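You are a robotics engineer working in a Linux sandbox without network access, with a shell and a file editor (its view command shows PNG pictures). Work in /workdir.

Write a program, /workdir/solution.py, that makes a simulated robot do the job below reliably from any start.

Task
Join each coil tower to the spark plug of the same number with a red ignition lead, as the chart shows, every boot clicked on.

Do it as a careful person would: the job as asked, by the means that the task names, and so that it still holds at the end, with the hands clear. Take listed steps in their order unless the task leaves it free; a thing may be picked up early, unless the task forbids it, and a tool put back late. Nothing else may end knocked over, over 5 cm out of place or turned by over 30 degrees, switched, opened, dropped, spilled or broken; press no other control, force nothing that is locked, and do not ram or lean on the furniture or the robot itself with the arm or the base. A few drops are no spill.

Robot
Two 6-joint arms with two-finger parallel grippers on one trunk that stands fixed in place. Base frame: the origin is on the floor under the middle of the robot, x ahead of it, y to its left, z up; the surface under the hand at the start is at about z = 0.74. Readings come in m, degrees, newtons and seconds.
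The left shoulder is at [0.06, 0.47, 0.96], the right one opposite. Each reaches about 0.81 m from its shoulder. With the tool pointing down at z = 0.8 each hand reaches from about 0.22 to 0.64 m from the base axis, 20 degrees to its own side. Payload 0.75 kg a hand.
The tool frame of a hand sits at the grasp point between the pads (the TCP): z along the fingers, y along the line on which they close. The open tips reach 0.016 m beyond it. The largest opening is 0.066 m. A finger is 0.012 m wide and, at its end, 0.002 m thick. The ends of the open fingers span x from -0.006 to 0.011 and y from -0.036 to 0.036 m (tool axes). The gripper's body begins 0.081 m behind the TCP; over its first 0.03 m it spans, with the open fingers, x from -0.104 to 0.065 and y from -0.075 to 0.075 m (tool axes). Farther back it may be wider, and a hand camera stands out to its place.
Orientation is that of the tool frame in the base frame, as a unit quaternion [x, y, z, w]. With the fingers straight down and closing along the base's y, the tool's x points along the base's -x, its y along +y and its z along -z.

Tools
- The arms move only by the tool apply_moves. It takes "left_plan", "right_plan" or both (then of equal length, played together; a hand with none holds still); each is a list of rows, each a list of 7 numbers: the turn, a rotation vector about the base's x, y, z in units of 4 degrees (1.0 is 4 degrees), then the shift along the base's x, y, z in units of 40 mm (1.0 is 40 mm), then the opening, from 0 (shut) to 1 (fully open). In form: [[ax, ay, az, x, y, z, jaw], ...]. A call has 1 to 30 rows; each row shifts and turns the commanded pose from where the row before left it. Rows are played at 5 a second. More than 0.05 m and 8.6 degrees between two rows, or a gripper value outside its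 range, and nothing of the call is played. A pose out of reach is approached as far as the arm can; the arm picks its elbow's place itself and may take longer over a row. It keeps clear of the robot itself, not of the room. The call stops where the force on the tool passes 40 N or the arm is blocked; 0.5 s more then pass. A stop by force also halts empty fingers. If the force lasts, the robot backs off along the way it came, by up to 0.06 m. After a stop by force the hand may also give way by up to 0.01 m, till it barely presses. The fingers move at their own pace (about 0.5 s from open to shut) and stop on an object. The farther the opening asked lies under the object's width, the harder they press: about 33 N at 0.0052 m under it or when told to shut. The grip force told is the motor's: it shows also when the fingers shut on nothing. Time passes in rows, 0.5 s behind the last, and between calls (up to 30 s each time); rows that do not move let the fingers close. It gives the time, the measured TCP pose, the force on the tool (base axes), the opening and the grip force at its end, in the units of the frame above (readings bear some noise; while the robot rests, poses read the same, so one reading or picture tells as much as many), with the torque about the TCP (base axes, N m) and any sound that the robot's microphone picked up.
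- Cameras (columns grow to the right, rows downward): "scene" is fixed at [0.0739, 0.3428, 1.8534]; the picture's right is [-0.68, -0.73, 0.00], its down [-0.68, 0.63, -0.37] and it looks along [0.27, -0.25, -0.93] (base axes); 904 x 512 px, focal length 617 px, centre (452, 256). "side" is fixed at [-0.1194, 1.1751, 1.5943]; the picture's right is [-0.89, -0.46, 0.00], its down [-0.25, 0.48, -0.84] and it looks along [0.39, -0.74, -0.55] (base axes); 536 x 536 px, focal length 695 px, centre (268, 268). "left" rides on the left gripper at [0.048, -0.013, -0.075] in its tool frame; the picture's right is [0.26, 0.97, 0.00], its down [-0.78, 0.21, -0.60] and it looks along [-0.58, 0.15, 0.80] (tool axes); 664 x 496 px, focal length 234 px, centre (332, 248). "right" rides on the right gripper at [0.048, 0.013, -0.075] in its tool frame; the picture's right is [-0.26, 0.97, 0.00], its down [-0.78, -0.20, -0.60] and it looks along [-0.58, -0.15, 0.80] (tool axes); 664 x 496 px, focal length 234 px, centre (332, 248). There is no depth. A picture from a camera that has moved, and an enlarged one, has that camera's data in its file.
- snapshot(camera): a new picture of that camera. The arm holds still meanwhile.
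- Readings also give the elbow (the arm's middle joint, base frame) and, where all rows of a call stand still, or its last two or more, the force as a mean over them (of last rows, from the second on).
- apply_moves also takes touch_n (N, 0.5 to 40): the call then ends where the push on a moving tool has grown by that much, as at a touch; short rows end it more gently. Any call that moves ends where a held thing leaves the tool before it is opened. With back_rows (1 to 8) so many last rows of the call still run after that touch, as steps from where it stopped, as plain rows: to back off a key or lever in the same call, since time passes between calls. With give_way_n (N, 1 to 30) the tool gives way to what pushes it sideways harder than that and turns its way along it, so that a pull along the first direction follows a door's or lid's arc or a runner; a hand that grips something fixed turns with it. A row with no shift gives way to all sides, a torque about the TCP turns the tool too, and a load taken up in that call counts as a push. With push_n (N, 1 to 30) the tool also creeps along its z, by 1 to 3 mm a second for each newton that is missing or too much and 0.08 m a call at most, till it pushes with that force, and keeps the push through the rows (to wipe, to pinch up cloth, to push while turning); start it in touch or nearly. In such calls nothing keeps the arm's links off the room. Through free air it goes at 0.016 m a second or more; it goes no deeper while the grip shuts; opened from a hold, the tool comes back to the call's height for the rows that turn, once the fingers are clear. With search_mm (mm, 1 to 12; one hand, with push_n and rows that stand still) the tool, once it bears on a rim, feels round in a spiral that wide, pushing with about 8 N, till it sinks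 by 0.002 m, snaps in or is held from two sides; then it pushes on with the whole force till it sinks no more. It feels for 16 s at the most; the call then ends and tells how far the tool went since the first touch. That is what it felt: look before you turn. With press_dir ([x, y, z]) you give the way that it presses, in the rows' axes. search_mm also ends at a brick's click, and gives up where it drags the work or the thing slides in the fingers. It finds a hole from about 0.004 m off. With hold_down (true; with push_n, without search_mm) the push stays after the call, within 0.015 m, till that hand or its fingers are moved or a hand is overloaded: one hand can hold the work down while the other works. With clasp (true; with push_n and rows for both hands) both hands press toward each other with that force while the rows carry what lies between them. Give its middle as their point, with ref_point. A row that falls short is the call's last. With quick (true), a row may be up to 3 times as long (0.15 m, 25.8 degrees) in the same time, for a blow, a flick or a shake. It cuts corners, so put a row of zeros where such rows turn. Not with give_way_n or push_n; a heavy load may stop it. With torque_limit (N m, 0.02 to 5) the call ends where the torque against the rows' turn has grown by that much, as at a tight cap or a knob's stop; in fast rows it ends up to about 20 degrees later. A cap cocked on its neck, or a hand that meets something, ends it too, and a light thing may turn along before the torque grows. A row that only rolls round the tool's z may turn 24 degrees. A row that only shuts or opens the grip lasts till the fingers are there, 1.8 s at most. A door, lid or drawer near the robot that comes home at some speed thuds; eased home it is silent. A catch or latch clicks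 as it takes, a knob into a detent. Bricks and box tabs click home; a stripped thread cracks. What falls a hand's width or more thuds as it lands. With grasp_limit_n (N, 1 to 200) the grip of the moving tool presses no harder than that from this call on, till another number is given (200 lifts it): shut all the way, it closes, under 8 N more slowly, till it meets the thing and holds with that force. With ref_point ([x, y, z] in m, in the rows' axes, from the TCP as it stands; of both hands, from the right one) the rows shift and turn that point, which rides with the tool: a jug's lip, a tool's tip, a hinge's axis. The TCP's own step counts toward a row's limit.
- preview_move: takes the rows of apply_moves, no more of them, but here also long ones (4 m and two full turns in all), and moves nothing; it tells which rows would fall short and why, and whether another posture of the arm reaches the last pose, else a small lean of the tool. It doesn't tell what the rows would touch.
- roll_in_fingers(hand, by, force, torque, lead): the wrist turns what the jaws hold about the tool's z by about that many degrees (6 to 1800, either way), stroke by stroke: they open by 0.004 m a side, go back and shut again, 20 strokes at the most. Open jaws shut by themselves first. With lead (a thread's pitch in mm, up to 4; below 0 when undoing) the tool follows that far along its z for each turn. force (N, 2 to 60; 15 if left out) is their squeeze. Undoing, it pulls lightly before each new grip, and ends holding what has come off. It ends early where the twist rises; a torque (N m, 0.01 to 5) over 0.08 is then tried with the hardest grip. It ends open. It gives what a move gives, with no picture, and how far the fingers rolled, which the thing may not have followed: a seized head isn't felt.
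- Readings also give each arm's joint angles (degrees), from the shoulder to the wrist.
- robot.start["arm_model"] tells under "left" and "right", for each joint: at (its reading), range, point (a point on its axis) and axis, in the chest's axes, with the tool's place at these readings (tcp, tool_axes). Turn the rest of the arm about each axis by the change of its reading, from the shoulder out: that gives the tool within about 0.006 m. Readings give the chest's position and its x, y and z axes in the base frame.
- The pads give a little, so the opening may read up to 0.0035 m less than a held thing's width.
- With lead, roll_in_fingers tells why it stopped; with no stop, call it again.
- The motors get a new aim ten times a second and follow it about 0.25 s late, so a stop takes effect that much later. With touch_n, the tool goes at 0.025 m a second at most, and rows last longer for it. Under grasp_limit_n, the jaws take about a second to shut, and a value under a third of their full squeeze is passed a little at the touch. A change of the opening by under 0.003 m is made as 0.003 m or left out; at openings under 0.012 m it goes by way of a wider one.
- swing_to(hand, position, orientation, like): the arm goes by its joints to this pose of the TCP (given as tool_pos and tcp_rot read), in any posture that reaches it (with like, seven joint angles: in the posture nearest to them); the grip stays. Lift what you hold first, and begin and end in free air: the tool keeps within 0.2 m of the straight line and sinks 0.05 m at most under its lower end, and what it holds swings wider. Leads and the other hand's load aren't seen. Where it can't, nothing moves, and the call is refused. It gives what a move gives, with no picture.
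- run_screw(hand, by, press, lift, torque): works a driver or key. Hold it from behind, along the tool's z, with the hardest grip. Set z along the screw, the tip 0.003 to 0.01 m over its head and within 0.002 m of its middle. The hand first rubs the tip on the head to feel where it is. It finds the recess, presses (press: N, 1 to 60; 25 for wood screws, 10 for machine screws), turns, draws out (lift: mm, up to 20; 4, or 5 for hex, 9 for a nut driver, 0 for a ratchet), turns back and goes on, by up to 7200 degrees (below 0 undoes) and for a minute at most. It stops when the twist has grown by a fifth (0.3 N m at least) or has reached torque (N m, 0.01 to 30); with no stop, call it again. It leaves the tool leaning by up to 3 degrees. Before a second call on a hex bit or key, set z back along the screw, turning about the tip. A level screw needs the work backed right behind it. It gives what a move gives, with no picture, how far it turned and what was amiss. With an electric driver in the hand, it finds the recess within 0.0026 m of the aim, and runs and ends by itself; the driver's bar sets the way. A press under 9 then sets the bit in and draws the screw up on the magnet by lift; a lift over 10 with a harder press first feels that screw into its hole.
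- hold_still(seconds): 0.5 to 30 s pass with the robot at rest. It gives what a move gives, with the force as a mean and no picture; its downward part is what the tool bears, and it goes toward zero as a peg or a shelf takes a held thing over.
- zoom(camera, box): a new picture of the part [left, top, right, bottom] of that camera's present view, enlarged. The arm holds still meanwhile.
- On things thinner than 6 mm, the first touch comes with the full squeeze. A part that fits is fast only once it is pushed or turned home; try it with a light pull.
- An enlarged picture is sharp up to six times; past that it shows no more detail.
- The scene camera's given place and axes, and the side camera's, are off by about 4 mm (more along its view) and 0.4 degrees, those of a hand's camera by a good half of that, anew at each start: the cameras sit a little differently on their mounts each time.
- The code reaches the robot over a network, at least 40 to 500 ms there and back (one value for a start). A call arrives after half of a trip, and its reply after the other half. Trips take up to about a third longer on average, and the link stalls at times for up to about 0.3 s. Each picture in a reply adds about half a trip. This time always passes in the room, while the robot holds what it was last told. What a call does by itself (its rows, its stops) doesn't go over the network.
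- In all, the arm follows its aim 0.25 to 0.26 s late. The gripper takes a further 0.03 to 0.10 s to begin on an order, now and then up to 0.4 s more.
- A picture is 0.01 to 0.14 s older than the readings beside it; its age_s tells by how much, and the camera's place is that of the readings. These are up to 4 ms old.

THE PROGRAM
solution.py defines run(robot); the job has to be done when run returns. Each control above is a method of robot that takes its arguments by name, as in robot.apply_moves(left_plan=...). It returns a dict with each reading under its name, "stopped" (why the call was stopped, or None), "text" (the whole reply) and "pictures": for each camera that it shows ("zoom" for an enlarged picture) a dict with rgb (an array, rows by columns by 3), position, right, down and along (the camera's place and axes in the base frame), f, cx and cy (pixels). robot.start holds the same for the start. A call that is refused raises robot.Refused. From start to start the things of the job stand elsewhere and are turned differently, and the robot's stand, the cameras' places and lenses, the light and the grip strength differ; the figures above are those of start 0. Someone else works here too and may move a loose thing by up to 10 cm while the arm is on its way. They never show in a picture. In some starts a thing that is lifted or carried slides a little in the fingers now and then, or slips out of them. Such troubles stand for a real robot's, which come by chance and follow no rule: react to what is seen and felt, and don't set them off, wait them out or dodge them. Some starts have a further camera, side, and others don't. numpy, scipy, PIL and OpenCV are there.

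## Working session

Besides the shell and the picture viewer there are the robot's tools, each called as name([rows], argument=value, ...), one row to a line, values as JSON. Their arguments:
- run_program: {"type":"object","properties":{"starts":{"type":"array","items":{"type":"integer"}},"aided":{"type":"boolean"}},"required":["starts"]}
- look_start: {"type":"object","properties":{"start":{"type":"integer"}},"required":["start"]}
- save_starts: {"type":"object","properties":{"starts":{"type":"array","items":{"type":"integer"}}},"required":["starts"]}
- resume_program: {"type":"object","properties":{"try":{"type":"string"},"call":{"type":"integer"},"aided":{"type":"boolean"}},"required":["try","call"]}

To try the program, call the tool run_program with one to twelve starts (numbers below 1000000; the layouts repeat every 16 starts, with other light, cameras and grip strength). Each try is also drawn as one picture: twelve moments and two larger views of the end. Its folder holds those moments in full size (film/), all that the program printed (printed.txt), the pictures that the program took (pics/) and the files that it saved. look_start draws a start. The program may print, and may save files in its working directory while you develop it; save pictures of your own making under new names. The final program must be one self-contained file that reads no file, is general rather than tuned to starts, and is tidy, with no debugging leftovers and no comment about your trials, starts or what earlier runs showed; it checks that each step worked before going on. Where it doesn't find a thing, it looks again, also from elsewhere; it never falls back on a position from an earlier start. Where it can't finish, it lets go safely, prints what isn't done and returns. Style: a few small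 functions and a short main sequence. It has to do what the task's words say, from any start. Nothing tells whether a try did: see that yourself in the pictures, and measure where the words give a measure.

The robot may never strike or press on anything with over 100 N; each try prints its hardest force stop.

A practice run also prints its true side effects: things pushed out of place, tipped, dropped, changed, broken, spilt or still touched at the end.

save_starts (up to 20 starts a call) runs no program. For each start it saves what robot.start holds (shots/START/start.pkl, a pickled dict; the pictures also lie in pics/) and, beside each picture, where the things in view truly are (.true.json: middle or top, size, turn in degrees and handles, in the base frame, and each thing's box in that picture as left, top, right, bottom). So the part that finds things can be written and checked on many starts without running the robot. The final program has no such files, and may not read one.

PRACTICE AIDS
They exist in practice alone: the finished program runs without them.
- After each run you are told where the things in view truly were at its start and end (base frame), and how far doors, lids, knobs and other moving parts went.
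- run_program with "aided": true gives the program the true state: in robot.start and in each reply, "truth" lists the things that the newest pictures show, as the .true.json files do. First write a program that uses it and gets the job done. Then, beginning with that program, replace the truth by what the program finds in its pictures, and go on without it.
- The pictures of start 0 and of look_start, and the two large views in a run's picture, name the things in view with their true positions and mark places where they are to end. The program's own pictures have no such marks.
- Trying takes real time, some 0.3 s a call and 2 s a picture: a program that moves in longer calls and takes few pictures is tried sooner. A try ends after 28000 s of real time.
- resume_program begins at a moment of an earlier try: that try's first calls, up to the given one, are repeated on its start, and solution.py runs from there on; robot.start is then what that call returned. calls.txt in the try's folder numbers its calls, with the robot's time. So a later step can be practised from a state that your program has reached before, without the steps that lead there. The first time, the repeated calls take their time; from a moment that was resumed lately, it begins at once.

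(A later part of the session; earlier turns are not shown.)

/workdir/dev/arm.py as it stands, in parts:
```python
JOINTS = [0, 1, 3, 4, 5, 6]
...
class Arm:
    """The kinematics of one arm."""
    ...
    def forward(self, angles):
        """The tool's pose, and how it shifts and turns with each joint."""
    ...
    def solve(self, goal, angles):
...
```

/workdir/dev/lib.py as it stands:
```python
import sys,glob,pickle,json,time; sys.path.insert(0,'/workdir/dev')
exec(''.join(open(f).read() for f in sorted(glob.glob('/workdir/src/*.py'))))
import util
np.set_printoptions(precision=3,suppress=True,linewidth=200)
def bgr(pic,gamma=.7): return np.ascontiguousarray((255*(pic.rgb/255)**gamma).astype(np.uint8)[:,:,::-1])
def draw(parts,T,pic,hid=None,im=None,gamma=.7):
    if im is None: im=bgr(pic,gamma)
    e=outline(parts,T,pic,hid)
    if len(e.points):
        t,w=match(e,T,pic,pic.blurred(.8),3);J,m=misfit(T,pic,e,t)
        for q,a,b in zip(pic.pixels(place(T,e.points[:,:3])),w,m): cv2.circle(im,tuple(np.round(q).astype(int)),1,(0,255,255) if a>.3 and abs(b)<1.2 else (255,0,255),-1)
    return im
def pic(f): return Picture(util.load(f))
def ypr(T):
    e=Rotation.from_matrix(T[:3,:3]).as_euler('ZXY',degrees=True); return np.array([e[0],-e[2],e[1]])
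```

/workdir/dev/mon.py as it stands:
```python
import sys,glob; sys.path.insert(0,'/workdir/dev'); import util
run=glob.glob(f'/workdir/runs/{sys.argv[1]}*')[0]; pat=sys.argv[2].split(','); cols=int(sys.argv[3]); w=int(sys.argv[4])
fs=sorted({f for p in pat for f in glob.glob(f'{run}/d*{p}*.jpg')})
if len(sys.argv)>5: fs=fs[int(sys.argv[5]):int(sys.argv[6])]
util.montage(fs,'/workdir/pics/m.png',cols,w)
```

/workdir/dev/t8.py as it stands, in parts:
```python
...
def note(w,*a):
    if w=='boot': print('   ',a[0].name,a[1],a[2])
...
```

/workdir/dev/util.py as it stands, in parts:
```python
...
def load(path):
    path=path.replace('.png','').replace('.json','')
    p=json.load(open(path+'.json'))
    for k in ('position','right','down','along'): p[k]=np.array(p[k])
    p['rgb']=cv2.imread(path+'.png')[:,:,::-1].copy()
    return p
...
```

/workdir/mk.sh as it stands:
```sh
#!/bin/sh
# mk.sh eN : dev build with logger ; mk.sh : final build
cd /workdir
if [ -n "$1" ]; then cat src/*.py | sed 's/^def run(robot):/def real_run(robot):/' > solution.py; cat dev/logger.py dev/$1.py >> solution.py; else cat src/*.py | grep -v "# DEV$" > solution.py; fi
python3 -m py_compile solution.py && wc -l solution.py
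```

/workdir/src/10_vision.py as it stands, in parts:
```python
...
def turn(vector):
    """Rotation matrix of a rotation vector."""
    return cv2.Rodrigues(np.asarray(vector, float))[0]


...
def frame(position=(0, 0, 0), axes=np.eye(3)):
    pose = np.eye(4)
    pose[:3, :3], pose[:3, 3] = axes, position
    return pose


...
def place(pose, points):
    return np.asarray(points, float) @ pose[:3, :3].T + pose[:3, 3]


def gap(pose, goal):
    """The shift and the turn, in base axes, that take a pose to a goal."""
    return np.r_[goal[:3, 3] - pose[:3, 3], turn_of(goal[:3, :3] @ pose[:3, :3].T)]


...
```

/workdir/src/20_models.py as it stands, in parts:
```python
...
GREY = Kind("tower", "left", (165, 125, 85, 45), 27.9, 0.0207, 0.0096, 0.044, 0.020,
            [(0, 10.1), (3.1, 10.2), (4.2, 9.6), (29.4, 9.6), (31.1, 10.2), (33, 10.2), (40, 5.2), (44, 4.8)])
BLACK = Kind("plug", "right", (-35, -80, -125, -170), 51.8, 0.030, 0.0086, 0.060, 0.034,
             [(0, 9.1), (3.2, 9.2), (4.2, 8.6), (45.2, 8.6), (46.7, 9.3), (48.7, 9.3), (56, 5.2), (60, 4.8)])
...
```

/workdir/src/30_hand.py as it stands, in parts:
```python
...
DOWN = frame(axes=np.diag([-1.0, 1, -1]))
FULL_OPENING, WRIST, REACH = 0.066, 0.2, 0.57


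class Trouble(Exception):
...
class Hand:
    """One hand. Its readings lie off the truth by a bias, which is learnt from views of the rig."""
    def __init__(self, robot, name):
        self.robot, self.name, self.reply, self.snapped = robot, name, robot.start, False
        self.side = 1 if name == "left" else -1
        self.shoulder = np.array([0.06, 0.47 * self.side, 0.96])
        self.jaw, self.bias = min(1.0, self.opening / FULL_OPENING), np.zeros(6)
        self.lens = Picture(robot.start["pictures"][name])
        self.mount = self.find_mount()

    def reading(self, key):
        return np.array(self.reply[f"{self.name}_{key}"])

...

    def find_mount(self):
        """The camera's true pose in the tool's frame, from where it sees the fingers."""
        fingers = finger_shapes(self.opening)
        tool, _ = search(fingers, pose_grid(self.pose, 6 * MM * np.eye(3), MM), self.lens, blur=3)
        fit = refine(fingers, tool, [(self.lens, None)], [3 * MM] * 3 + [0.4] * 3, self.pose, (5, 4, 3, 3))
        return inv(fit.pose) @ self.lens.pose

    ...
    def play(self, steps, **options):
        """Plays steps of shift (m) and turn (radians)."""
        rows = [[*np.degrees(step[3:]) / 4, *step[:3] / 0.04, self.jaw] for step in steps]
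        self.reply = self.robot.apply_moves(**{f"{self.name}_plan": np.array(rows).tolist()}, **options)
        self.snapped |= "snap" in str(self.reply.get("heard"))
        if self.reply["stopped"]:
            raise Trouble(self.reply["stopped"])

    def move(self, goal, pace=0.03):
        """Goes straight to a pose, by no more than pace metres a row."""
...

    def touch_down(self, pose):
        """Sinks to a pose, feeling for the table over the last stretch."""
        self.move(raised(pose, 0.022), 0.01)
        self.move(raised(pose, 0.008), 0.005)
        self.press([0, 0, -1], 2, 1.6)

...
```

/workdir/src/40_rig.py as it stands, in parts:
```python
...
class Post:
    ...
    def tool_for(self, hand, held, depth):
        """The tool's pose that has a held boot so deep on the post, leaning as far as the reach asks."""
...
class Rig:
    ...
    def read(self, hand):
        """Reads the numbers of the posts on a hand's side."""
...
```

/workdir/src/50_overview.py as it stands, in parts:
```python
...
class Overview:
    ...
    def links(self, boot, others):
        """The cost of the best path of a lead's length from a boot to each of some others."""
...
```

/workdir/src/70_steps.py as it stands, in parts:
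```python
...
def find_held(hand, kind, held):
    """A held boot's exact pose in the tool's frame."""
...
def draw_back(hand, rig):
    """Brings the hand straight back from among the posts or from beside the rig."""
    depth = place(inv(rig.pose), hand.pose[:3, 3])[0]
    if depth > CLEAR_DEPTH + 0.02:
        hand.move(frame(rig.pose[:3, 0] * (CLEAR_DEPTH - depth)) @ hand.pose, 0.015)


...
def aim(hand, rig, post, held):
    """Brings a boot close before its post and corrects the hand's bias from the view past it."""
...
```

```bash
cd /workdir && cat > dev/k3.py <<'E'
exec(open('/workdir/dev/k1.py').read().split("if __name__")[0])
from scipy.optimize import least_squares
log,start=pickle.load(open('/workdir/runs/018_start21/log.pkl','rb')); arm=Arm(start['arm_model']['left'],np.array([0,0.0002,0.96]))
D=pickle.load(open('/workdir/runs/019_start21/id.pkl','rb')); p0=np.array(log[100][2]['left_tool_pos']); R=[]
for d,F,qc,q,f,m,p,rot in D:
    q=np.radians(q)[JOINTS]; T,J=arm.forward(q); tau=-J.T@np.r_[f,m]
    print(d,F,'F',-np.array(f),np.array(m),'dp',(np.array(p)-p0)*1000,'dq',np.degrees(qc-q),'tau',tau); R.append((qc-q,tau,J,np.r_[f,m]))
R=R[:-1]
for j in range(6):
    x=np.array([r[0][j] for r in R]);y=np.array([r[1][j] for r in R]);k,c=np.polyfit(x,y,1);print(j,k,c,np.std(y-k*x-c))
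def res(x):
    K=np.exp(x[:6]); E=np.array([-np.linalg.solve(J@J.T+np.exp(x[6])*np.diag([0,0,0,1,1,1]),J@(K*dq))-W for dq,tau,J,W in R]); return (E-E.mean(0))[:,:3].ravel()
f=least_squares(res,np.log([80,200,230,50,90,8,1.])); print(np.exp(f.x),f.fun.std())
E
python3 dev/k3.py
```

```text
(1, 0, 0) 6 F [ 5.9 -1.2  3.6] [ 0.02 -0.01  0.09] dp [0.  0.1 0. ] dq [-1.78 -0.19 -0.34 -0.82 -0.31  0.3 ] tau [-1.63 -2.79 -2.75 -0.82 -0.91 -0.08]
(1, 0, 0) 11 F [10.7  0.3  3.1] [ 0.11  0.07 -0.04] dp [0.1 0.  0. ] dq [-3.27 -0.45 -0.63 -1.52 -0.65  0.4 ] tau [-4.17 -2.99 -3.44 -1.42 -1.15  0.08]
(1, 0, 0) 16 F [14.3  2.1  3.3] [0.07 0.16 0.05] dp [ 0.3 -0.1 -0.1] dq [-4.76 -0.61 -0.91 -2.01 -0.89  0.2 ] tau [-6.16 -3.31 -3.89 -2.12 -1.21 -0.02]
(1, 0, 0) 21 F [17.6  4.2  1.3] [0.1  0.26 0.12] dp [ 0.9 -0.3 -0.2] dq [-6.25 -0.76 -1.29 -2.51 -1.03  0.2 ] tau [-8.19 -2.41 -3.61 -2.65 -1.18 -0.07]
(1, 0, 0) 10 F [ 9.3  1.5 -0.7] [-0.09  0.1  -0.02] dp [ 0.9 -0.1 -0.2] dq [-2.97 -0.42 -0.67 -1.2  -0.28  0.  ] tau [-4.12 -0.46 -1.54 -1.3  -0.54 -0.01]
(1, 0, 0) 0 F [-0.1  1.3 -2.4] [-0.03 -0.08 -0.04] dp [ 0.8  0.1 -0.2] dq [ 0.   0.  -0.1  0.1  0.4 -0.1] tau [-0.54  1.57  1.15  0.08  0.39  0.03]
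(0, 1, 0) 6 F [1.3 4.2 2.9] [-0.24 -0.04 -0.08] dp [0.7 0.2 0. ] dq [-1.96  0.21  0.28 -0.33  0.97  0.  ] tau [-2.29 -1.03  0.09 -0.67  0.76 -0.01]
(0, 1, 0) 11 F [-0.9 10.6  2. ] [-0.21 -0.11 -0.08] dp [ 0.7  0.1 -0.3] dq [-3.59  0.38  0.69 -0.69  1.61  0.01] tau [-4.09  0.51  2.51 -0.76  2.12  0.  ]
(0, 1, 0) 16 F [-1.9 18.   2.6] [-0.3  -0.13 -0.1 ] dp [ 0.6  0.2 -0.2] dq [-5.22  0.56  1.01 -1.05  2.15  0.01] tau [-6.77  1.28  4.5  -1.23  3.57 -0.01]
(0, 1, 0) 21 F [-4.4 25.5  3.5] [-0.29 -0.05 -0.08] dp [ 0.6  0.3 -0.2] dq [-6.85  0.73  1.32 -1.41  2.79  0.01] tau [-8.9   1.91  6.63 -1.57  5.03 -0.02]
(0, 1, 0) 10 F [-3.  13.1  2.9] [ 0.01 -0.01  0.06] dp [ 0.6  0.2 -0.3] dq [-3.26  0.35  0.63 -0.62  1.38  0.11] tau [-4.19  0.32  3.12 -0.74  2.45 -0.05]
(0, 1, 0) 0 F [-2.   2.   1.6] [-0.01 -0.06  0.  ] dp [ 0.7  0.  -0.4] dq [ 0.   0.  -0.1  0.1  0.2  0. ] tau [-0.07 -0.37  0.53  0.06  0.52 -0.  ]
(0, -1, 0) 6 F [ 0.4 -6.4  1.2] [ 0.01 -0.11  0.  ] dp [ 0.7 -0.1 -0.5] dq [ 1.96 -0.31 -0.48  0.63 -0.47 -0.1 ] tau [ 2.48 -1.43 -2.01  0.43 -1.15  0.  ]
(0, -1, 0) 11 F [  1.8 -13.7   2.1] [-0.02 -0.04 -0.04] dp [ 0.6 -0.1 -0.5] dq [ 3.59 -0.48 -0.79  0.99 -1.11 -0.11] tau [ 4.91 -3.   -4.47  0.7  -2.57  0.03]
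(0, -1, 0) 16 F [ -4.1 -14.4   0.8] [0.24 0.13 0.2 ] dp [ 0.7 -0.3 -0.6] dq [ 5.22 -0.56 -1.11  1.25 -1.65 -0.11] tau [ 7.64 -2.01 -3.21  1.45 -2.48 -0.1 ]
(0, -1, 0) 21 F [  0.1 -24.5   0.6] [ 0.28 -0.04  0.19] dp [ 0.6 -0.4 -0.6] dq [ 6.85 -0.83 -1.42  1.61 -2.29  0.09] tau [10.2  -3.53 -6.59  1.81 -4.57 -0.08]
(0, -1, 0) 10 F [-2.3 -6.8  1.1] [0.21 0.08 0.15] dp [ 0.7 -0.3 -0.5] dq [ 3.26 -0.35 -0.73  0.82 -0.88 -0.01] tau [ 3.8  -1.39 -1.74  0.71 -1.27 -0.07]
(0, -1, 0) 0 F [-2.9  2.9  1.6] [0.06 0.01 0.02] dp [ 0.7 -0.2 -0.4] dq [ 0.   0.  -0.1  0.2  0.3  0. ] tau [-0.09 -0.26  0.86  0.09  0.66  0.  ]
(0, 0, 1) 6 F [ 0.1 -1.  12.6] [-0.06 -0.07 -0.02] dp [ 0.4 -0.1 -0.3] dq [ 0.   -1.05 -0.45 -0.17 -0.04  0.  ] tau [ 0.35 -7.   -3.99 -0.5  -0.49 -0.  ]
(0, 0, 1) 11 F [-1.4  1.4 15.8] [0.05 0.11 0.03] dp [ 0.4 -0.2 -0.3] dq [ 0.   -1.84 -0.83 -0.6  -0.15  0.3 ] tau [-0.02 -8.51 -4.2  -0.71 -0.23 -0.01]
(0, 0, 1) 16 F [ 0.1 -0.9 18.1] [0.04 0.09 0.05] dp [ 0.4 -0.2 -0.2] dq [ 0.   -2.63 -1.2  -0.83 -0.27  0.3 ] tau [  0.38 -10.21  -5.8   -0.83  -0.83  -0.03]
(0, 0, 1) 21 F [ 2.5 -2.4 24.7] [-0.08 -0.03  0.  ] dp [ 0.3 -0.2 -0.1] dq [ 0.   -3.42 -1.48 -1.05 -0.48  0.3 ] tau [  0.05 -14.13  -8.56  -1.29  -1.35  -0.03]
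(0, 0, 1) 10 F [-2.6  4.2 12.5] [0.01 0.1  0.06] dp [ 0.5 -0.2 -0.1] dq [ 0.   -1.68 -0.75 -0.45 -0.23  0.3 ] tau [-0.69 -6.17 -2.19 -0.65  0.51 -0.05]
(0, 0, 1) 0 F [-2.5  1.3  3.2] [ 0.   -0.1  -0.01] dp [ 0.5  0.  -0.1] dq [ 0.  -0.1  0.   0.   0.1  0.2] tau [ 0.39 -1.26  0.    0.13  0.41  0.01]
(0, 0, -1) 6 F [-2.   2.  -4.1] [0.04 0.02 0.06] dp [ 0.7  0.  -0.2] dq [0.   0.95 0.45 0.27 0.34 0.2 ] tau [-0.01  2.69  2.16  0.26  0.6  -0.04]
(0, 0, -1) 11 F [-2.1  2.5 -8.6] [ 0.11 -0.05 -0.06] dp [ 0.7  0.1 -0.3] dq [0.   1.74 0.83 0.5  0.45 0.2 ] tau [-0.3   5.24  3.67  0.59  0.86  0.09]
(0, 0, -1) 16 F [ -1.1  -0.7 -15.6] [-0.11 -0.19 -0.05] dp [ 0.8  0.1 -0.4] dq [0.   2.53 1.1  0.73 0.57 0.1 ] tau [0.65 8.86 5.   0.98 0.67 0.01]
(0, 0, -1) 21 F [  0.5  -0.5 -20. ] [-0.16 -0.15 -0.01] dp [ 0.9  0.2 -0.5] dq [0.1  3.22 1.68 0.95 0.58 0.3 ] tau [ 0.01 11.16  6.03  0.9   0.71 -0.05]
(0, 0, -1) 10 F [ -2.2   1.1 -11.3] [-0.07 -0.12 -0.05] dp [ 0.8  0.1 -0.6] dq [0.   1.48 0.75 0.45 0.43 0.2 ] tau [0.32 6.75 4.33 0.77 0.88 0.02]
(0, 0, -1) 0 F [-1.2 -0.1 -0.4] [0.02 0.02 0.07] dp [ 0.6  0.  -0.5] dq [ 0.  -0.1  0.1 -0.1  0.   0.3] tau [ 0.56  0.31  0.34  0.13  0.06 -0.06]
(0.7, 0.7, 0) 6 F [5.2 4.8 0.7] [-0.14  0.   -0.12] dp [ 0.7  0.  -0.4] dq [-2.62 -0.09  0.13 -0.9   0.35  0.3 ] tau [-4.04 -0.27 -0.08 -1.03  0.48  0.06]
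(0.7, 0.7, 0) 11 F [ 5.1 10.   1.6] [-0.13  0.01  0.03] dp [ 0.6 -0.1 -0.4] dq [-4.8  -0.07  0.15 -1.57  0.46  0.4 ] tau [-5.98 -0.13  0.97 -1.52  1.31 -0.07]
(0.7, 0.7, 0) 16 F [ 6.2 18.   0.6] [-0.04  0.17 -0.01] dp [ 0.8 -0.1 -0.5] dq [-6.98 -0.06  0.07 -2.14  0.87  0.41] tau [-9.71  1.1   2.87 -2.2   2.5  -0.  ]
(0.7, 0.7, 0) 21 F [ 1.1 -2.8 -0. ] [-0.07 -0.1  -0.01] dp [ 0.7  0.  -0.5] dq [-9.17 -0.05  0.09 -2.91  1.08  0.31] tau [ 0.73 -0.35 -0.84  0.1  -0.48 -0.02]
0 77.47247742071242 0.14805155586810662 0.4056493621891069
1 218.2075863845347 -0.49476325502511087 0.9984716141446194
2 250.47465784195845 0.15320679376200128 1.1172643622046212
3 60.08529682054826 -0.029386785277998092 0.15577647124953747
4 99.3261689203145 -0.03163991573268726 0.4302719138306244
5 -0.08895101174449237 -0.016457496785921188 0.04490289444836427
[8.01e+01 2.08e+02 2.32e+02 6.75e-09 1.04e+02 4.55e-04 9.61e+08] 1.8821220767144844
```

```bash
cd /workdir && python3 - <<'E'
import pickle,glob
for s in range(16):
    d=pickle.load(open(f'shots/{s}/start.pkl','rb'))
    print(s,d['chest position'],d['chest axes'],list(d['pictures']),d['left_tool_pos'],d['right_tool_pos'],d['left_gripper_width'])
print(d['arm_model']['left'])
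l,_=pickle.load(open('runs/019_start21/log.pkl','rb')); print(l[-1][2]['text'])
E
```

```text
0 [0.0, 0.0002, 0.96] [[1.0, 0.0, 0.0], [0.0, 1.0, 0.0], [0.0, 0.0, 1.0]] ['scene', 'right', 'left', 'side'] [0.3096, 0.173, 1.0538] [0.3437, -0.0739, 1.0018] 0.066
1 [-0.0001, -0.0, 0.9601] [[1.0, 0.0, 0.0], [0.0, 1.0, 0.0], [0.0, 0.0, 1.0]] ['scene', 'right', 'left', 'side'] [0.286, 0.0444, 1.0533] [0.3802, -0.2831, 1.0266] 0.066
2 [0.0, 0.0002, 0.96] [[1.0, -0.0002, 0.0], [0.0002, 1.0, 0.0], [0.0, 0.0, 1.0]] ['scene', 'right', 'left', 'side'] [0.2974, 0.1923, 1.0824] [0.2841, -0.0473, 1.0723] 0.066
3 [0.0, -0.0002, 0.9599] [[1.0, -0.0002, 0.0], [0.0002, 1.0, 0.0], [0.0, 0.0, 1.0]] ['scene', 'right', 'left', 'side'] [0.2749, 0.0912, 1.0661] [0.3274, -0.1325, 1.0033] 0.0661
4 [0.0, -0.0001, 0.9599] [[1.0, 0.0, 0.0], [0.0, 1.0, 0.0], [0.0, 0.0, 1.0]] ['scene', 'right', 'left', 'side'] [0.3227, 0.1438, 1.024] [0.3367, -0.1032, 1.0021] 0.0659
5 [-0.0002, -0.0, 0.96] [[1.0, -0.0002, 0.0], [0.0002, 1.0, 0.0], [0.0, 0.0, 1.0]] ['scene', 'right', 'left', 'side'] [0.2705, 0.1052, 1.0638] [0.3587, -0.2151, 1.0577] 0.066
6 [-0.0001, -0.0001, 0.9599] [[1.0, 0.0, 0.0], [0.0, 1.0, 0.0], [0.0, 0.0, 1.0]] ['scene', 'right', 'left', 'side'] [0.3259, 0.1366, 1.0029] [0.2989, -0.1899, 1.1166] 0.0659
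7 [-0.0001, -0.0001, 0.9601] [[1.0, -0.0002, 0.0], [0.0002, 1.0, 0.0], [0.0, 0.0, 1.0]] ['scene', 'right', 'left', 'side'] [0.273, 0.0964, 1.0588] [0.3002, -0.1875, 1.1177] 0.0659
8 [-0.0, 0.0001, 0.96] [[1.0, 0.0, 0.0], [0.0, 1.0, 0.0], [0.0, 0.0, 1.0]] ['scene', 'right', 'left', 'side'] [0.3244, 0.1409, 1.0035] [0.2632, -0.1207, 1.093] 0.066
9 [0.0, 0.0001, 0.9601] [[1.0, -0.0002, 0.0], [0.0002, 1.0, 0.0], [0.0, 0.0, 1.0]] ['scene', 'right', 'left', 'side'] [0.2705, 0.104, 1.07] [0.3041, -0.1803, 1.1022] 0.066
10 [-0.0, 0.0001, 0.9599] [[1.0, -0.0002, 0.0], [0.0002, 1.0, 0.0], [0.0, 0.0, 1.0]] ['scene', 'right', 'left', 'side'] [0.3322, 0.1192, 1.0023] [0.3256, -0.1348, 1.0035] 0.066
11 [0.0, -0.0001, 0.9601] [[1.0, -0.0002, 0.0], [0.0002, 1.0, 0.0], [0.0, 0.0, 1.0]] ['scene', 'right', 'left', 'side'] [0.3422, 0.0855, 1.0306] [0.2637, -0.1196, 1.0744] 0.066
12 [-0.0001, 0.0, 0.9601] [[1.0, 0.0, 0.0], [0.0, 1.0, 0.0], [0.0, 0.0, 1.0]] ['scene', 'right', 'left', 'side'] [0.3096, 0.1717, 1.0927] [0.329, -0.1276, 1.0029] 0.066
13 [0.0, 0.0, 0.96] [[1.0, -0.0002, 0.0], [0.0002, 1.0, 0.0], [0.0, 0.0, 1.0]] ['scene', 'right', 'left', 'side'] [0.4192, 0.7613, 0.9965] [0.3206, -0.1486, 1.0307] 0.0659
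14 [0.0001, 0.0002, 0.9601] [[1.0, -0.0002, 0.0], [0.0002, 1.0, 0.0], [0.0, 0.0, 1.0]] ['scene', 'right', 'left', 'side'] [0.3049, 0.18, 1.094] [0.2618, -0.1233, 1.0803] 0.0659
15 [-0.0001, -0.0002, 0.9598] [[1.0, 0.0, 0.0], [0.0, 1.0, 0.0], [0.0, 0.0, 1.0]] ['scene', 'right', 'left', 'side'] [0.3326, 0.1205, 1.0024] [0.3588, -0.2135, 1.0292] 0.066
{'at': [52.05, 17.93, 0.0, 76.84, 0.04, 86.63, 51.88], 'range': [[-175.0, 175.0], [-104.0, 70.0], [0.0, 0.0], [2.0, 178.0], [-175.0, 175.0], [-105.0, 126.0], [-175.0, 175.0]], 'point': [[0.06, 0.47, -0.0481], [0.06, 0.47, 0.0], [0.06, 0.47, 0.0], [0.1516, 0.3525, 0.2671], [0.2742, 0.1953, 0.2505], [0.3355, 0.1168, 0.2421], [0.3339, 0.1187, 0.1374]], 'axis': [[0.0, 0.0, -1.0], [0.7885, 0.615, 0.0], [0.0, 0.0, 0.0], [0.7885, 0.615, 0.0], [-0.6129, 0.7858, 0.0832], [0.7885, 0.6151, -0.0007], [0.0157, -0.0189, 0.9997]], 'slides': [False, False, False, False, False, False, False], 'tcp': [0.3325, 0.1205, 0.0425], 'tool_axes': [[-0.9999, 0.0018, 0.0149], [0.0021, 0.9998, 0.0189], [-0.0149, 0.0189, -0.9997]]}
time_s: 178.6
left_tool_pos: [0.4703, 0.0959, 0.7948]
left_tcp_rot: [0.05, 0.983, 0.015, 0.175]
left_force: [-1.1, 2.8, 0.0]
left_moment: [-0.07, -0.1, -0.01]
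left_gripper_width: 0.0184
left_grasp_force: 32.8
left_joint angles: [47.9, 43.7, 0.0, 77.1, -21.0, 47.8, 54.7]
left_elbow: [0.228, 0.2839, 1.1358]
right_tool_pos: [0.0607, -0.2007, 1.004]
right_tcp_rot: [0.001, 0.996, -0.001, 0.093]
right_force: [-1.2, 0.9, 0.7]
right_moment: [-0.1, 0.05, -0.01]
right_gripper_width: 0.066
right_grasp_force: 0.2
right_joint angles: [97.6, -15.2, 0.0, 117.7, -10.6, 79.2, 99.8]
right_elbow: [0.0631, -0.4909, 1.265]
left joints allow a turn about the tool's z of: [230.0, -120.0]
chest position: [0.0, -0.0001, 0.9599]
chest axes: [[1.0, 0.0001, 0.0], [-0.0001, 1.0, 0.0], [0.0, 0.0, 1.0]]
stops so far: 3, the hardest at 40 N
stopped in row 4 (left hand): the arm was blocked; the commanded pose is now the measured one
```

```bash
cd /workdir && python3 - <<'E'
import re
p='src/30_hand.py'; s=open(p).read()
s=s.replace('''FULL_OPENING, WRIST, REACH = 0.066, 0.2, 0.57
''','''FULL_OPENING, WRIST, REACH = 0.066, 0.2, 0.57
JOINT_STIFFNESS, MOST_BEND = np.array([78, 210, 1, 235, 60, 100, 10]), np.radians(6.8)  # N m a radian
''')
s=s.replace('''        self.jaw, self.bias = min(1.0, self.opening / FULL_OPENING), np.zeros(6)
''','''        self.jaw, self.bias, self.lead = min(1.0, self.opening / FULL_OPENING), np.zeros(6), np.zeros(6)
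        self.model = robot.start["arm_model"][name]
''')
s=s.replace('''    def find_mount(self):''','''    def links(self, bend=0):
        """The tool's pose with the joints bent from their readings, and its shift for a turn of each."""
        pose, axes, points = np.eye(4), [], []
        angles = np.radians(self.reading("joint angles") - self.model["at"]) + bend
        for axis, point, angle in zip(np.array(self.model["axis"]), np.array(self.model["point"]), angles):
            axes.append(pose[:3, :3] @ axis)
            points.append(place(pose, point))
            pose = pose @ frame(point, turn(axis * angle)) @ frame(-point)
        pose = pose @ frame(self.model["tcp"])
        return pose, np.cross(axes, pose[:3, 3] - points)

    def find_mount(self):''')
s=s.replace('''        if self.reply["stopped"]:
            raise''','''        if self.reply["stopped"]:
            self.lead = np.zeros(6)
            raise''')
s=s.replace('''    def touch_down(self''','''    def exert(self, force, shift=(0, 0, 0)):
        """Sets the command as far ahead of a tool that is held up as the soft joints need for a force."""
        pose, levers = self.links()
        lead = gap(pose, self.links(np.clip(levers @ force / JOINT_STIFFNESS, -MOST_BEND, MOST_BEND))[0])
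        way, self.lead = lead - self.lead + np.r_[shift, 0, 0, 0], lead
        count = 2 + int(norm(way[:3]) / 0.015)
        self.play([way / count] * count)

    def touch_down(self''')
open(p,'w').write(s)
E
cat > dev/e12.py <<'E'
exec(open('/workdir/dev/full.py').read())
import glob
def ramp(hand, post, held, forces, tag):
    axis = post.pose[:3, 0]; depth = lambda: (inv(post.pose) @ hand.pose @ held)[0, 3]; last = depth()
    for f in forces:
        now = depth()
        try: hand.exert(f * axis, (now - last) * axis)
        except Trouble as t: return
        finally: note('push', f, hand, post, held)
        last = now
        if (hand.snapped and f > 0) or (f < 0 and depth() < 0.008): break
    hand.exert(0 * axis, (depth() - last) * axis); note('push', 0, hand, post, held)
def experiment(robot):
    s = 16 if robot.start['right_grasp_force'] > 10 else 21
    rp, ps, kn, held, n, mount = pickle.load(open(f'/workdir/runs/018_start{s}/state.pkl', 'rb'))
    kind = BLACK if kn == 'plug' else GREY
    robot.start['arm_model'] = pickle.load(open(f'/workdir/runs/018_start{s}/log.pkl', 'rb'))[1]['arm_model']
    robot.start['pictures'] = robot.snapshot(camera=kind.hand)['pictures']
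    Hand.find_mount = lambda self: mount; Rig.find = staticmethod(lambda r: rp)
    hand = Hand(robot, kind.hand); hand.jaw = 0; rig = Rig(robot); posts = []
    for y, nb, b in ps:
        p = [p for p in rig.posts if p.y == y][0]; p.number, p.bias = nb, b; posts.append(p)
    for post in (posts[0], posts[2], posts[1]):
        hand.bias = post.bias
        hand.move(post.tool_for(hand, held, -0.075), 0.01)
        held = find_held(hand, kind, held); aim(hand, rig, post, held); hand.snapped = False
        for depth in (-0.012, -0.006, 0, 0.005): hand.move(post.tool_for(hand, held, depth), 0.004)
        ramp(hand, post, held, range(2, 33, 2), 'in')
        ramp(hand, post, held, range(-6, -33, -4), 'out')
        if (inv(post.pose) @ hand.pose @ held)[0, 3] > 0.01: return
        draw_back(hand, rig)
E
./mk.sh e12; python3 -c "
import pickle
for s in (16,21): print(pickle.load(open(f'runs/018_start{s}/state.pkl','rb'))[4])"
```

```text
1082 solution.py
27
29
```

resume_program(try="018_start16", call=27, aided=true)

```text
start 16: the program ran to its end; ended at 76 s after 33 calls; force stops 0; side effects: ht lead3 boot is still touched; picture: runs/020_start16/film.png
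truly, at the start (base frame, m): red ignition lead middle [0.447, 0.582, 0.746]; grey coil boot middle [0.584, 0.53, 0.751], turned 82.0 degrees; black plug boot middle [0.591, 0.567, 0.75], turned 73.0 degrees; red ignition lead middle [0.476, 0.415, 0.744]; grey coil boot middle [0.62, 0.372, 0.75], turned -119.0 degrees; black plug boot middle [0.585, 0.318, 0.749], turned -119.0 degrees; red ignition lead middle [0.316, -0.101, 0.746]; grey coil boot middle [0.472, -0.12, 0.75], turned -109.0 degrees; black plug boot middle [0.423, -0.202, 0.75], turned -118.0 degrees; red ignition lead middle [0.422, -0.192, 0.744]; grey coil boot middle [0.572, -0.174, 0.75], turned -96.0 degrees; black plug boot middle [0.559, -0.237, 0.749], turned -94.0 degrees
truly, at the end (base frame, m): red ignition lead middle [0.447, 0.582, 0.746]; grey coil boot middle [0.584, 0.53, 0.751], turned 82.0 degrees; black plug boot middle [0.591, 0.567, 0.75], turned 73.0 degrees; red ignition lead middle [0.476, 0.415, 0.744]; grey coil boot middle [0.62, 0.372, 0.75], turned -119.0 degrees; black plug boot middle [0.585, 0.318, 0.749], turned -119.0 degrees; red ignition lead middle [0.372, 0.062, 0.754]; grey coil boot middle [0.432, -0.061, 0.751], turned -164.0 degrees; black plug boot middle [0.51, 0.035, 0.789], turned -90.0 degrees; red ignition lead middle [0.422, -0.192, 0.744]; grey coil boot middle [0.572, -0.174, 0.751], turned -96.0 degrees; black plug boot middle [0.559, -0.237, 0.749], turned -94.0 degrees; ignition lead chart middle [0.78, 0.059, 0.873], turned -86.0 degrees
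held 1 0.92 0.8 [ 0.5 -0.   1.8] [ 0.2  0.3 -0. ]
aim 2 plug 1 0.59 [ 0.4  0.5 -0.4] [ 0.1 -0.1  0. ]
  push 10 2 [ 7.3 -1.3  0.9] [-0.2  0.1 27.8] [-6.6 -5.2  1.2] 0.0168 
  push 11 4 [ 9.6 -0.   0.7] [-0.1  0.1 27.9] [-8.1 -5.4  0.9] 0.0168 
  push 12 6 [12.9  0.   1.3] [ 0.1  0.4 28. ] [-8.8 -2.5  0.6] 0.0168 
  push 13 8 [15.   0.3  0.6] [ 0.2  0.2 28.1] [-11.   -5.6   0. ] 0.0168 
  push 14 10 [18.2  0.   0.9] [-0.1  0.3 27.9] [-12.2  -1.3   0.7] 0.0168 
  push 15 12 [20.7 -0.   0.7] [ 0.2  0.4 28. ] [-14.   -3.1  -1.2] 0.0168 
  push 16 14 [22.   0.3  0.7] [-0.3 -0.1 27.7] [-22.   -7.5   1.2] 0.0168 
  push 17 16 [22.4  0.3  0.7] [-0.3 -0.1 27.7] [-20.6  -6.6   1.5] 0.0168 
  push 18 18 [23.5  0.5  0.6] [-0.3 -0.1 27.7] [-26.2  -7.2   1.3] 0.0168 
  push 19 20 [23.5  0.4  0.5] [-0.4 -0.2 27.6] [-26.3  -6.9   0.9] 0.0168 
  push 20 22 [23.9  1.   0.1] [-0.3 -0.3 27.7] [-23.7  -6.    0.7] 0.0168 
  push 21 24 [24.8  0.7  0.3] [ 0.   0.2 27.4] [-26.   -8.5   0.3] 0.0168 
  push 22 26 [26.3  0.8  0.2] [ 0.1  0.4 27.7] [-22.1  -4.8  -1.6] 0.0168 
  push 23 28 [28.4  0.6  0.2] [-0.   0.3 27.7] [-28.2 -11.4  -0.7] 0.0168 
  push 24 30 [31.4  1.   0.3] [ 0.7  0.8 27.4] [-29.8 -13.5  -0.2] 0.0168 snap
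  push 25 0 [30.9  0.8  0.2] [ 0.1 -0.2 27.7] [-7.1 -6.4  0.9] 0.0168 
  push 26 -6 [31.   0.9  0.2] [ 0.  -0.1 27.7] [ 0.1 -6.7  5.5] 0.0168 
  push 27 -10 [31.   0.9  0.2] [ 0.  -0.1 27.7] [ 6.4 -2.6  5.3] 0.0168 
  push 28 -14 [30.5  0.8  0.2] [ 0.   0.  27.7] [11.  -2.8  4.1] 0.0168 
  push 29 -18 [30.5  1.  -0. ] [ 0.1  0.1 27.9] [14.2 -2.2  7.3] 0.0168 
  push 30 -22 [30.4  0.8  0. ] [-0.1 -0.1 27.9] [16.4 -1.2  4.7] 0.0168 
  push 31 -26 [30.3  0.7 -0.1] [-0.3 -0.1 28.2] [15.7 -1.2  5.6] 0.0168 
  push 32 -30 [30.1  0.6 -0.2] [-0.3 -0.4 28.2] [18.7  0.9  5.7] 0.0168 
  push 33 0 [30.4  0.8 -0.4] [-0.1 -0.4 28. ] [-7.8 -6.3  2.2] 0.0168
```

resume_program(try="018_start21", call=29, aided=true)

```text
start 21: the program ran to its end; ended at 78 s after 28 calls; force stops 0; side effects: ht lead2 coil is still touched; picture: runs/021_start21/film.png
truly, at the start (base frame, m): red ignition lead middle [0.413, 0.435, 0.744]; grey coil boot middle [0.564, 0.432, 0.75], turned -103.0 degrees; black plug boot middle [0.542, 0.371, 0.749], turned -103.0 degrees; red ignition lead middle [0.366, 0.206, 0.744]; grey coil boot middle [0.477, 0.309, 0.75], turned -59.0 degrees; black plug boot middle [0.503, 0.25, 0.749], turned -59.0 degrees; red ignition lead middle [0.416, -0.349, 0.744]; grey coil boot middle [0.56, -0.304, 0.75], turned -84.0 degrees; black plug boot middle [0.559, -0.368, 0.749], turned -84.0 degrees; red ignition lead middle [0.374, -0.503, 0.744]; grey coil boot middle [0.502, -0.423, 0.75], turned -69.0 degrees; black plug boot middle [0.517, -0.485, 0.749], turned -69.0 degrees
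truly, at the end (base frame, m): red ignition lead middle [0.413, 0.435, 0.744]; grey coil boot middle [0.564, 0.432, 0.75], turned -103.0 degrees; black plug boot middle [0.542, 0.371, 0.749], turned -103.0 degrees; red ignition lead middle [0.31, -0.008, 0.754]; grey coil boot middle [0.454, 0.015, 0.79], turned -90.0 degrees; black plug boot middle [0.328, 0.13, 0.75], turned -2.0 degrees; red ignition lead middle [0.416, -0.349, 0.744]; grey coil boot middle [0.56, -0.304, 0.75], turned -84.0 degrees; black plug boot middle [0.559, -0.368, 0.749], turned -84.0 degrees; red ignition lead middle [0.374, -0.503, 0.744]; grey coil boot middle [0.502, -0.423, 0.75], turned -69.0 degrees; black plug boot middle [0.517, -0.485, 0.749], turned -69.0 degrees; ignition lead chart middle [0.724, -0.014, 0.873], turned -87.0 degrees
held 1 0.83 0.82 [1.2 0.1 1.5] [ 0.2  0.  -0. ]
aim 2 tower 2 0.68 [ 0.   0.1 -0.2] [ 0.  -0.1  0.1]
  push 10 2 [7.5 0.3 0.9] [-0.  -0.  -0.1] [-5.   6.2  0. ] 0.0186 
  push 11 4 [9.5 0.1 0.7] [-0.1 -0.3  0.1] [-10.7   8.6   2.2] 0.0186 
  push 12 6 [10.3 -0.1  0.6] [-0.1 -0.3  0.1] [-10.9   6.9   1.8] 0.0186 
  push 13 8 [12.8  0.1  0.6] [-0.1 -0.  -0.3] [-9.7  4.5  0.6] 0.0186 
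  push 14 10 [13.9 -0.1  0.6] [-0.2 -0.2  0. ] [-16.4   8.9   1.8] 0.0186 
  push 15 12 [14.8 -0.2  0.7] [-0.1 -0.2  0. ] [-17.    7.3   3. ] 0.0186 
  push 16 14 [15.  -0.2  0.6] [-0.2 -0.3 -0.1] [-16.7   2.6   1.3] 0.0186 
  push 17 16 [15.7 -0.4  0.5] [ 0.  -0.5  0.2] [-16.8   1.6   3.1] 0.0186 
  push 18 18 [17.6 -0.2  0.5] [-0.2 -0.3  0. ] [-20.7   6.    0.4] 0.0186 
  push 19 20 [19.6 -0.2  0.5] [-0.1 -0.2 -0.2] [-25.5   8.5   0.7] 0.0186 snap
  push 20 0 [19.5  0.2  0.4] [-0.  -0.5 -0.1] [-6.1  7.8  0.1] 0.0186 
  push 21 -6 [19.4  0.4  0.4] [-0.  -0.6 -0. ] [3.  0.5 0. ] 0.0186 
  push 22 -10 [19.4  0.4  0.4] [-0.  -0.5  0.1] [4.1 8.6 1.4] 0.0186 
  push 23 -14 [19.4  0.4  0.3] [-0.  -0.5  0.1] [7.4 3.8 6.8] 0.0186 
  push 24 -18 [19.3  0.4  0.6] [ 0.1 -0.6  0.2] [10.6  7.   3.9] 0.0186 
  push 25 -22 [19.3  0.5  0.6] [ 0.1 -0.6  0.2] [16.5  0.3  4.8] 0.0186 
  push 26 -26 [18.6  0.5  0.3] [ 0.1 -0.8  0.2] [15.2  4.5  7.9] 0.0186 
  push 27 -30 [17.   0.6  0.2] [ 0.4 -1.2  0.1] [16.1  4.4  8. ] 0.0186 
  push 28 0 [16.5 -0.   0.2] [ 0.1 -1.  -0.2] [-8.8  8.6  0.9] 0.0186
```

```bash
cd /workdir && cat > dev/e13.py <<'E'
exec(open('/workdir/dev/full.py').read())
def experiment(robot):
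    global MOST_BEND
    s = 16 if robot.start['right_grasp_force'] > 10 else 21
    rp, ps, kn, held, n, mount = pickle.load(open(f'/workdir/runs/018_start{s}/state.pkl', 'rb'))
    kind = BLACK if kn == 'plug' else GREY
    robot.start['arm_model'] = pickle.load(open(f'/workdir/runs/018_start{s}/log.pkl', 'rb'))[1]['arm_model']
    robot.start['pictures'] = robot.snapshot(camera=kind.hand)['pictures']
    Hand.find_mount = lambda self: mount
    hand = Hand(robot, kind.hand); hand.jaw = 0
    for b in np.arange(7, 10.1, .4):
        MOST_BEND = np.radians(b); lev = hand.links()[1][0]; f = np.radians(b) * 78 * lev / (lev @ lev) * np.sign(lev[0])
        try:
            hand.exert(f); print(round(b, 1), hand.lead, norm(hand.lead[:3]), np.degrees(norm(hand.lead[3:])), hand.reading('force')); hand.play([np.zeros(6)] * 6)
        except Trouble: break
E
./mk.sh e13
```

```text
1066 solution.py
```

resume_program(try="020_start16", call=52, aided=true)

```text
start 16: the program ran to its end; ended at 72 s after 4 calls; force stops 0; side effects: ht lead3 boot is still touched; picture: runs/022_start16/film.png
truly, at the start (base frame, m): red ignition lead middle [0.447, 0.582, 0.746]; grey coil boot middle [0.584, 0.53, 0.751], turned 82.0 degrees; black plug boot middle [0.591, 0.567, 0.75], turned 73.0 degrees; red ignition lead middle [0.476, 0.415, 0.744]; grey coil boot middle [0.62, 0.372, 0.75], turned -119.0 degrees; black plug boot middle [0.585, 0.318, 0.749], turned -119.0 degrees; red ignition lead middle [0.316, -0.101, 0.746]; grey coil boot middle [0.472, -0.12, 0.75], turned -109.0 degrees; black plug boot middle [0.423, -0.202, 0.75], turned -118.0 degrees; red ignition lead middle [0.422, -0.192, 0.744]; grey coil boot middle [0.572,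 -0.174, 0.75], turned -96.0 degrees; black plug boot middle [0.559, -0.237, 0.749], turned -94.0 degrees
truly, at the end (base frame, m): red ignition lead middle [0.447, 0.582, 0.746]; grey coil boot middle [0.584, 0.53, 0.751], turned 82.0 degrees; black plug boot middle [0.591, 0.567, 0.75], turned 73.0 degrees; red ignition lead middle [0.476, 0.415, 0.744]; grey coil boot middle [0.62, 0.372, 0.75], turned -119.0 degrees; black plug boot middle [0.585, 0.318, 0.749], turned -119.0 degrees; red ignition lead middle [0.372, 0.061, 0.755]; grey coil boot middle [0.432, -0.061, 0.751], turned -164.0 degrees; black plug boot middle [0.51, 0.035, 0.79], turned -90.0 degrees; red ignition lead middle [0.422, -0.192, 0.744]; grey coil boot middle [0.572, -0.174, 0.751], turned -96.0 degrees; black plug boot middle [0.559, -0.237, 0.749], turned -94.0 degrees; ignition lead chart middle [0.78, 0.059, 0.873], turned -86.0 degrees
7.0 [ 0.0594 -0.0603  0.0002 -0.0157 -0.0176 -0.1124] 0.08460696463331664 6.577381455508787 [-16.5   3.1   3. ]
STOP 4 stopped in row 2 (right hand): the arm was blocked; the commanded pose is now the measured one
```

```bash
cd /workdir && python3 - <<'E'
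import pickle,numpy as np
np.set_printoptions(precision=4,suppress=True)
l,_=pickle.load(open('runs/020_start16/log.pkl','rb'))
c=np.zeros(6); p0=np.array(l[8][2]['right_tool_pos'])
for i in range(9,33):
    R=np.array(l[i][1]['right_plan']); c+=np.r_[R[:,3:6].sum(0)*.04,R[:,:3].sum(0)*4]
    d=c[:3]-(np.array(l[i][2]['right_tool_pos'])-p0)
    print(i+1,d,round(np.linalg.norm(d),4),c[3:],len(R))
E
```

```text
10 [ 0.0043 -0.0034  0.0014] 0.0057 [ 0.13   -0.2732 -0.6681] 2
11 [ 0.0119 -0.0096  0.0032] 0.0156 [ 0.2574 -0.5528 -1.3346] 2
12 [ 0.018  -0.0148  0.0043] 0.0237 [ 0.3733 -0.8368 -2.0108] 2
13 [ 0.0261 -0.0204  0.0066] 0.0338 [ 0.492  -1.1264 -2.6861] 2
14 [ 0.032  -0.0258  0.0079] 0.0418 [ 0.6    -1.4269 -3.3632] 2
15 [ 0.0395 -0.0313  0.0098] 0.0514 [ 0.6946 -1.7315 -4.0346] 2
16 [ 0.0476 -0.0378  0.0111] 0.0618 [ 0.7933 -2.0302 -4.7233] 2
17 [ 0.0553 -0.0438  0.0127] 0.0717 [ 0.8644 -2.371  -5.3987] 2
18 [ 0.0612 -0.05    0.0145] 0.0803 [ 0.9579 -2.6748 -6.0725] 2
19 [ 0.0651 -0.0517  0.0161] 0.0846 [ 1.0484 -2.9836 -6.2534] 2
20 [ 0.0656 -0.0518  0.0181] 0.0855 [ 1.1469 -3.2831 -6.1995] 2
21 [ 0.066  -0.051   0.0197] 0.0857 [ 1.2462 -3.5914 -6.1438] 2
22 [ 0.0663 -0.0507  0.0217] 0.0862 [ 1.3428 -3.8837 -6.0758] 2
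23 [ 0.0665 -0.0504  0.0233] 0.0866 [ 1.452  -4.1637 -6.031 ] 2
24 [ 0.0665 -0.0505  0.0251] 0.0872 [ 1.5307 -4.497  -5.9884] 2
25 [ 0.0004 -0.0005  0.0004] 0.0008 [ 0.  0. -0.] 7
26 [-0.0216  0.0144 -0.0042] 0.0263 [-0.373   0.8874  2.0389] 3
27 [-0.0366  0.0238 -0.0074] 0.0443 [-0.6424  1.4696  3.3937] 3
28 [-0.0513  0.0329 -0.0104] 0.0618 [-0.9255  2.0461  4.7506] 3
29 [-0.0672  0.0414 -0.0133] 0.0801 [-1.224   2.6074  6.1171] 3
30 [-0.071   0.0417 -0.0164] 0.0839 [-1.5047  3.1739  6.233 ] 2
31 [-0.0728  0.0402 -0.0194] 0.0854 [-1.7914  3.7665  6.1344] 2
32 [-0.0745  0.039  -0.0224] 0.087 [-2.0735  4.3278  6.0341] 2
33 [ 0.0001 -0.0005  0.001 ] 0.0011 [ 0. -0. -0.] 7
```

```bash
cd /workdir && python3 - <<'E'
import pickle,glob
for f in sorted(glob.glob('runs/*/log.pkl')):
    try: l,_=pickle.load(open(f,'rb'))
    except Exception as e: continue
    g=[max(r.get('left_grasp_force',0),r.get('right_grasp_force',0)) for n,k,r in l]
    print(f,max(g))
E
python3 dev/mon.py 021_start21 held,aim 2 600
```

```text
runs/008_start2/log.pkl 0.2
runs/009_start0/log.pkl 34.3
runs/010_start0/log.pkl 33.5
runs/011_start0/log.pkl 33.4
runs/012_start16/log.pkl 0.1
runs/012_start17/log.pkl 0.2
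runs/012_start18/log.pkl 0.2Traceback (most recent call last):
  File "<stdin>", line 6, in <module>
ValueError: max() iterable argument is empty
```

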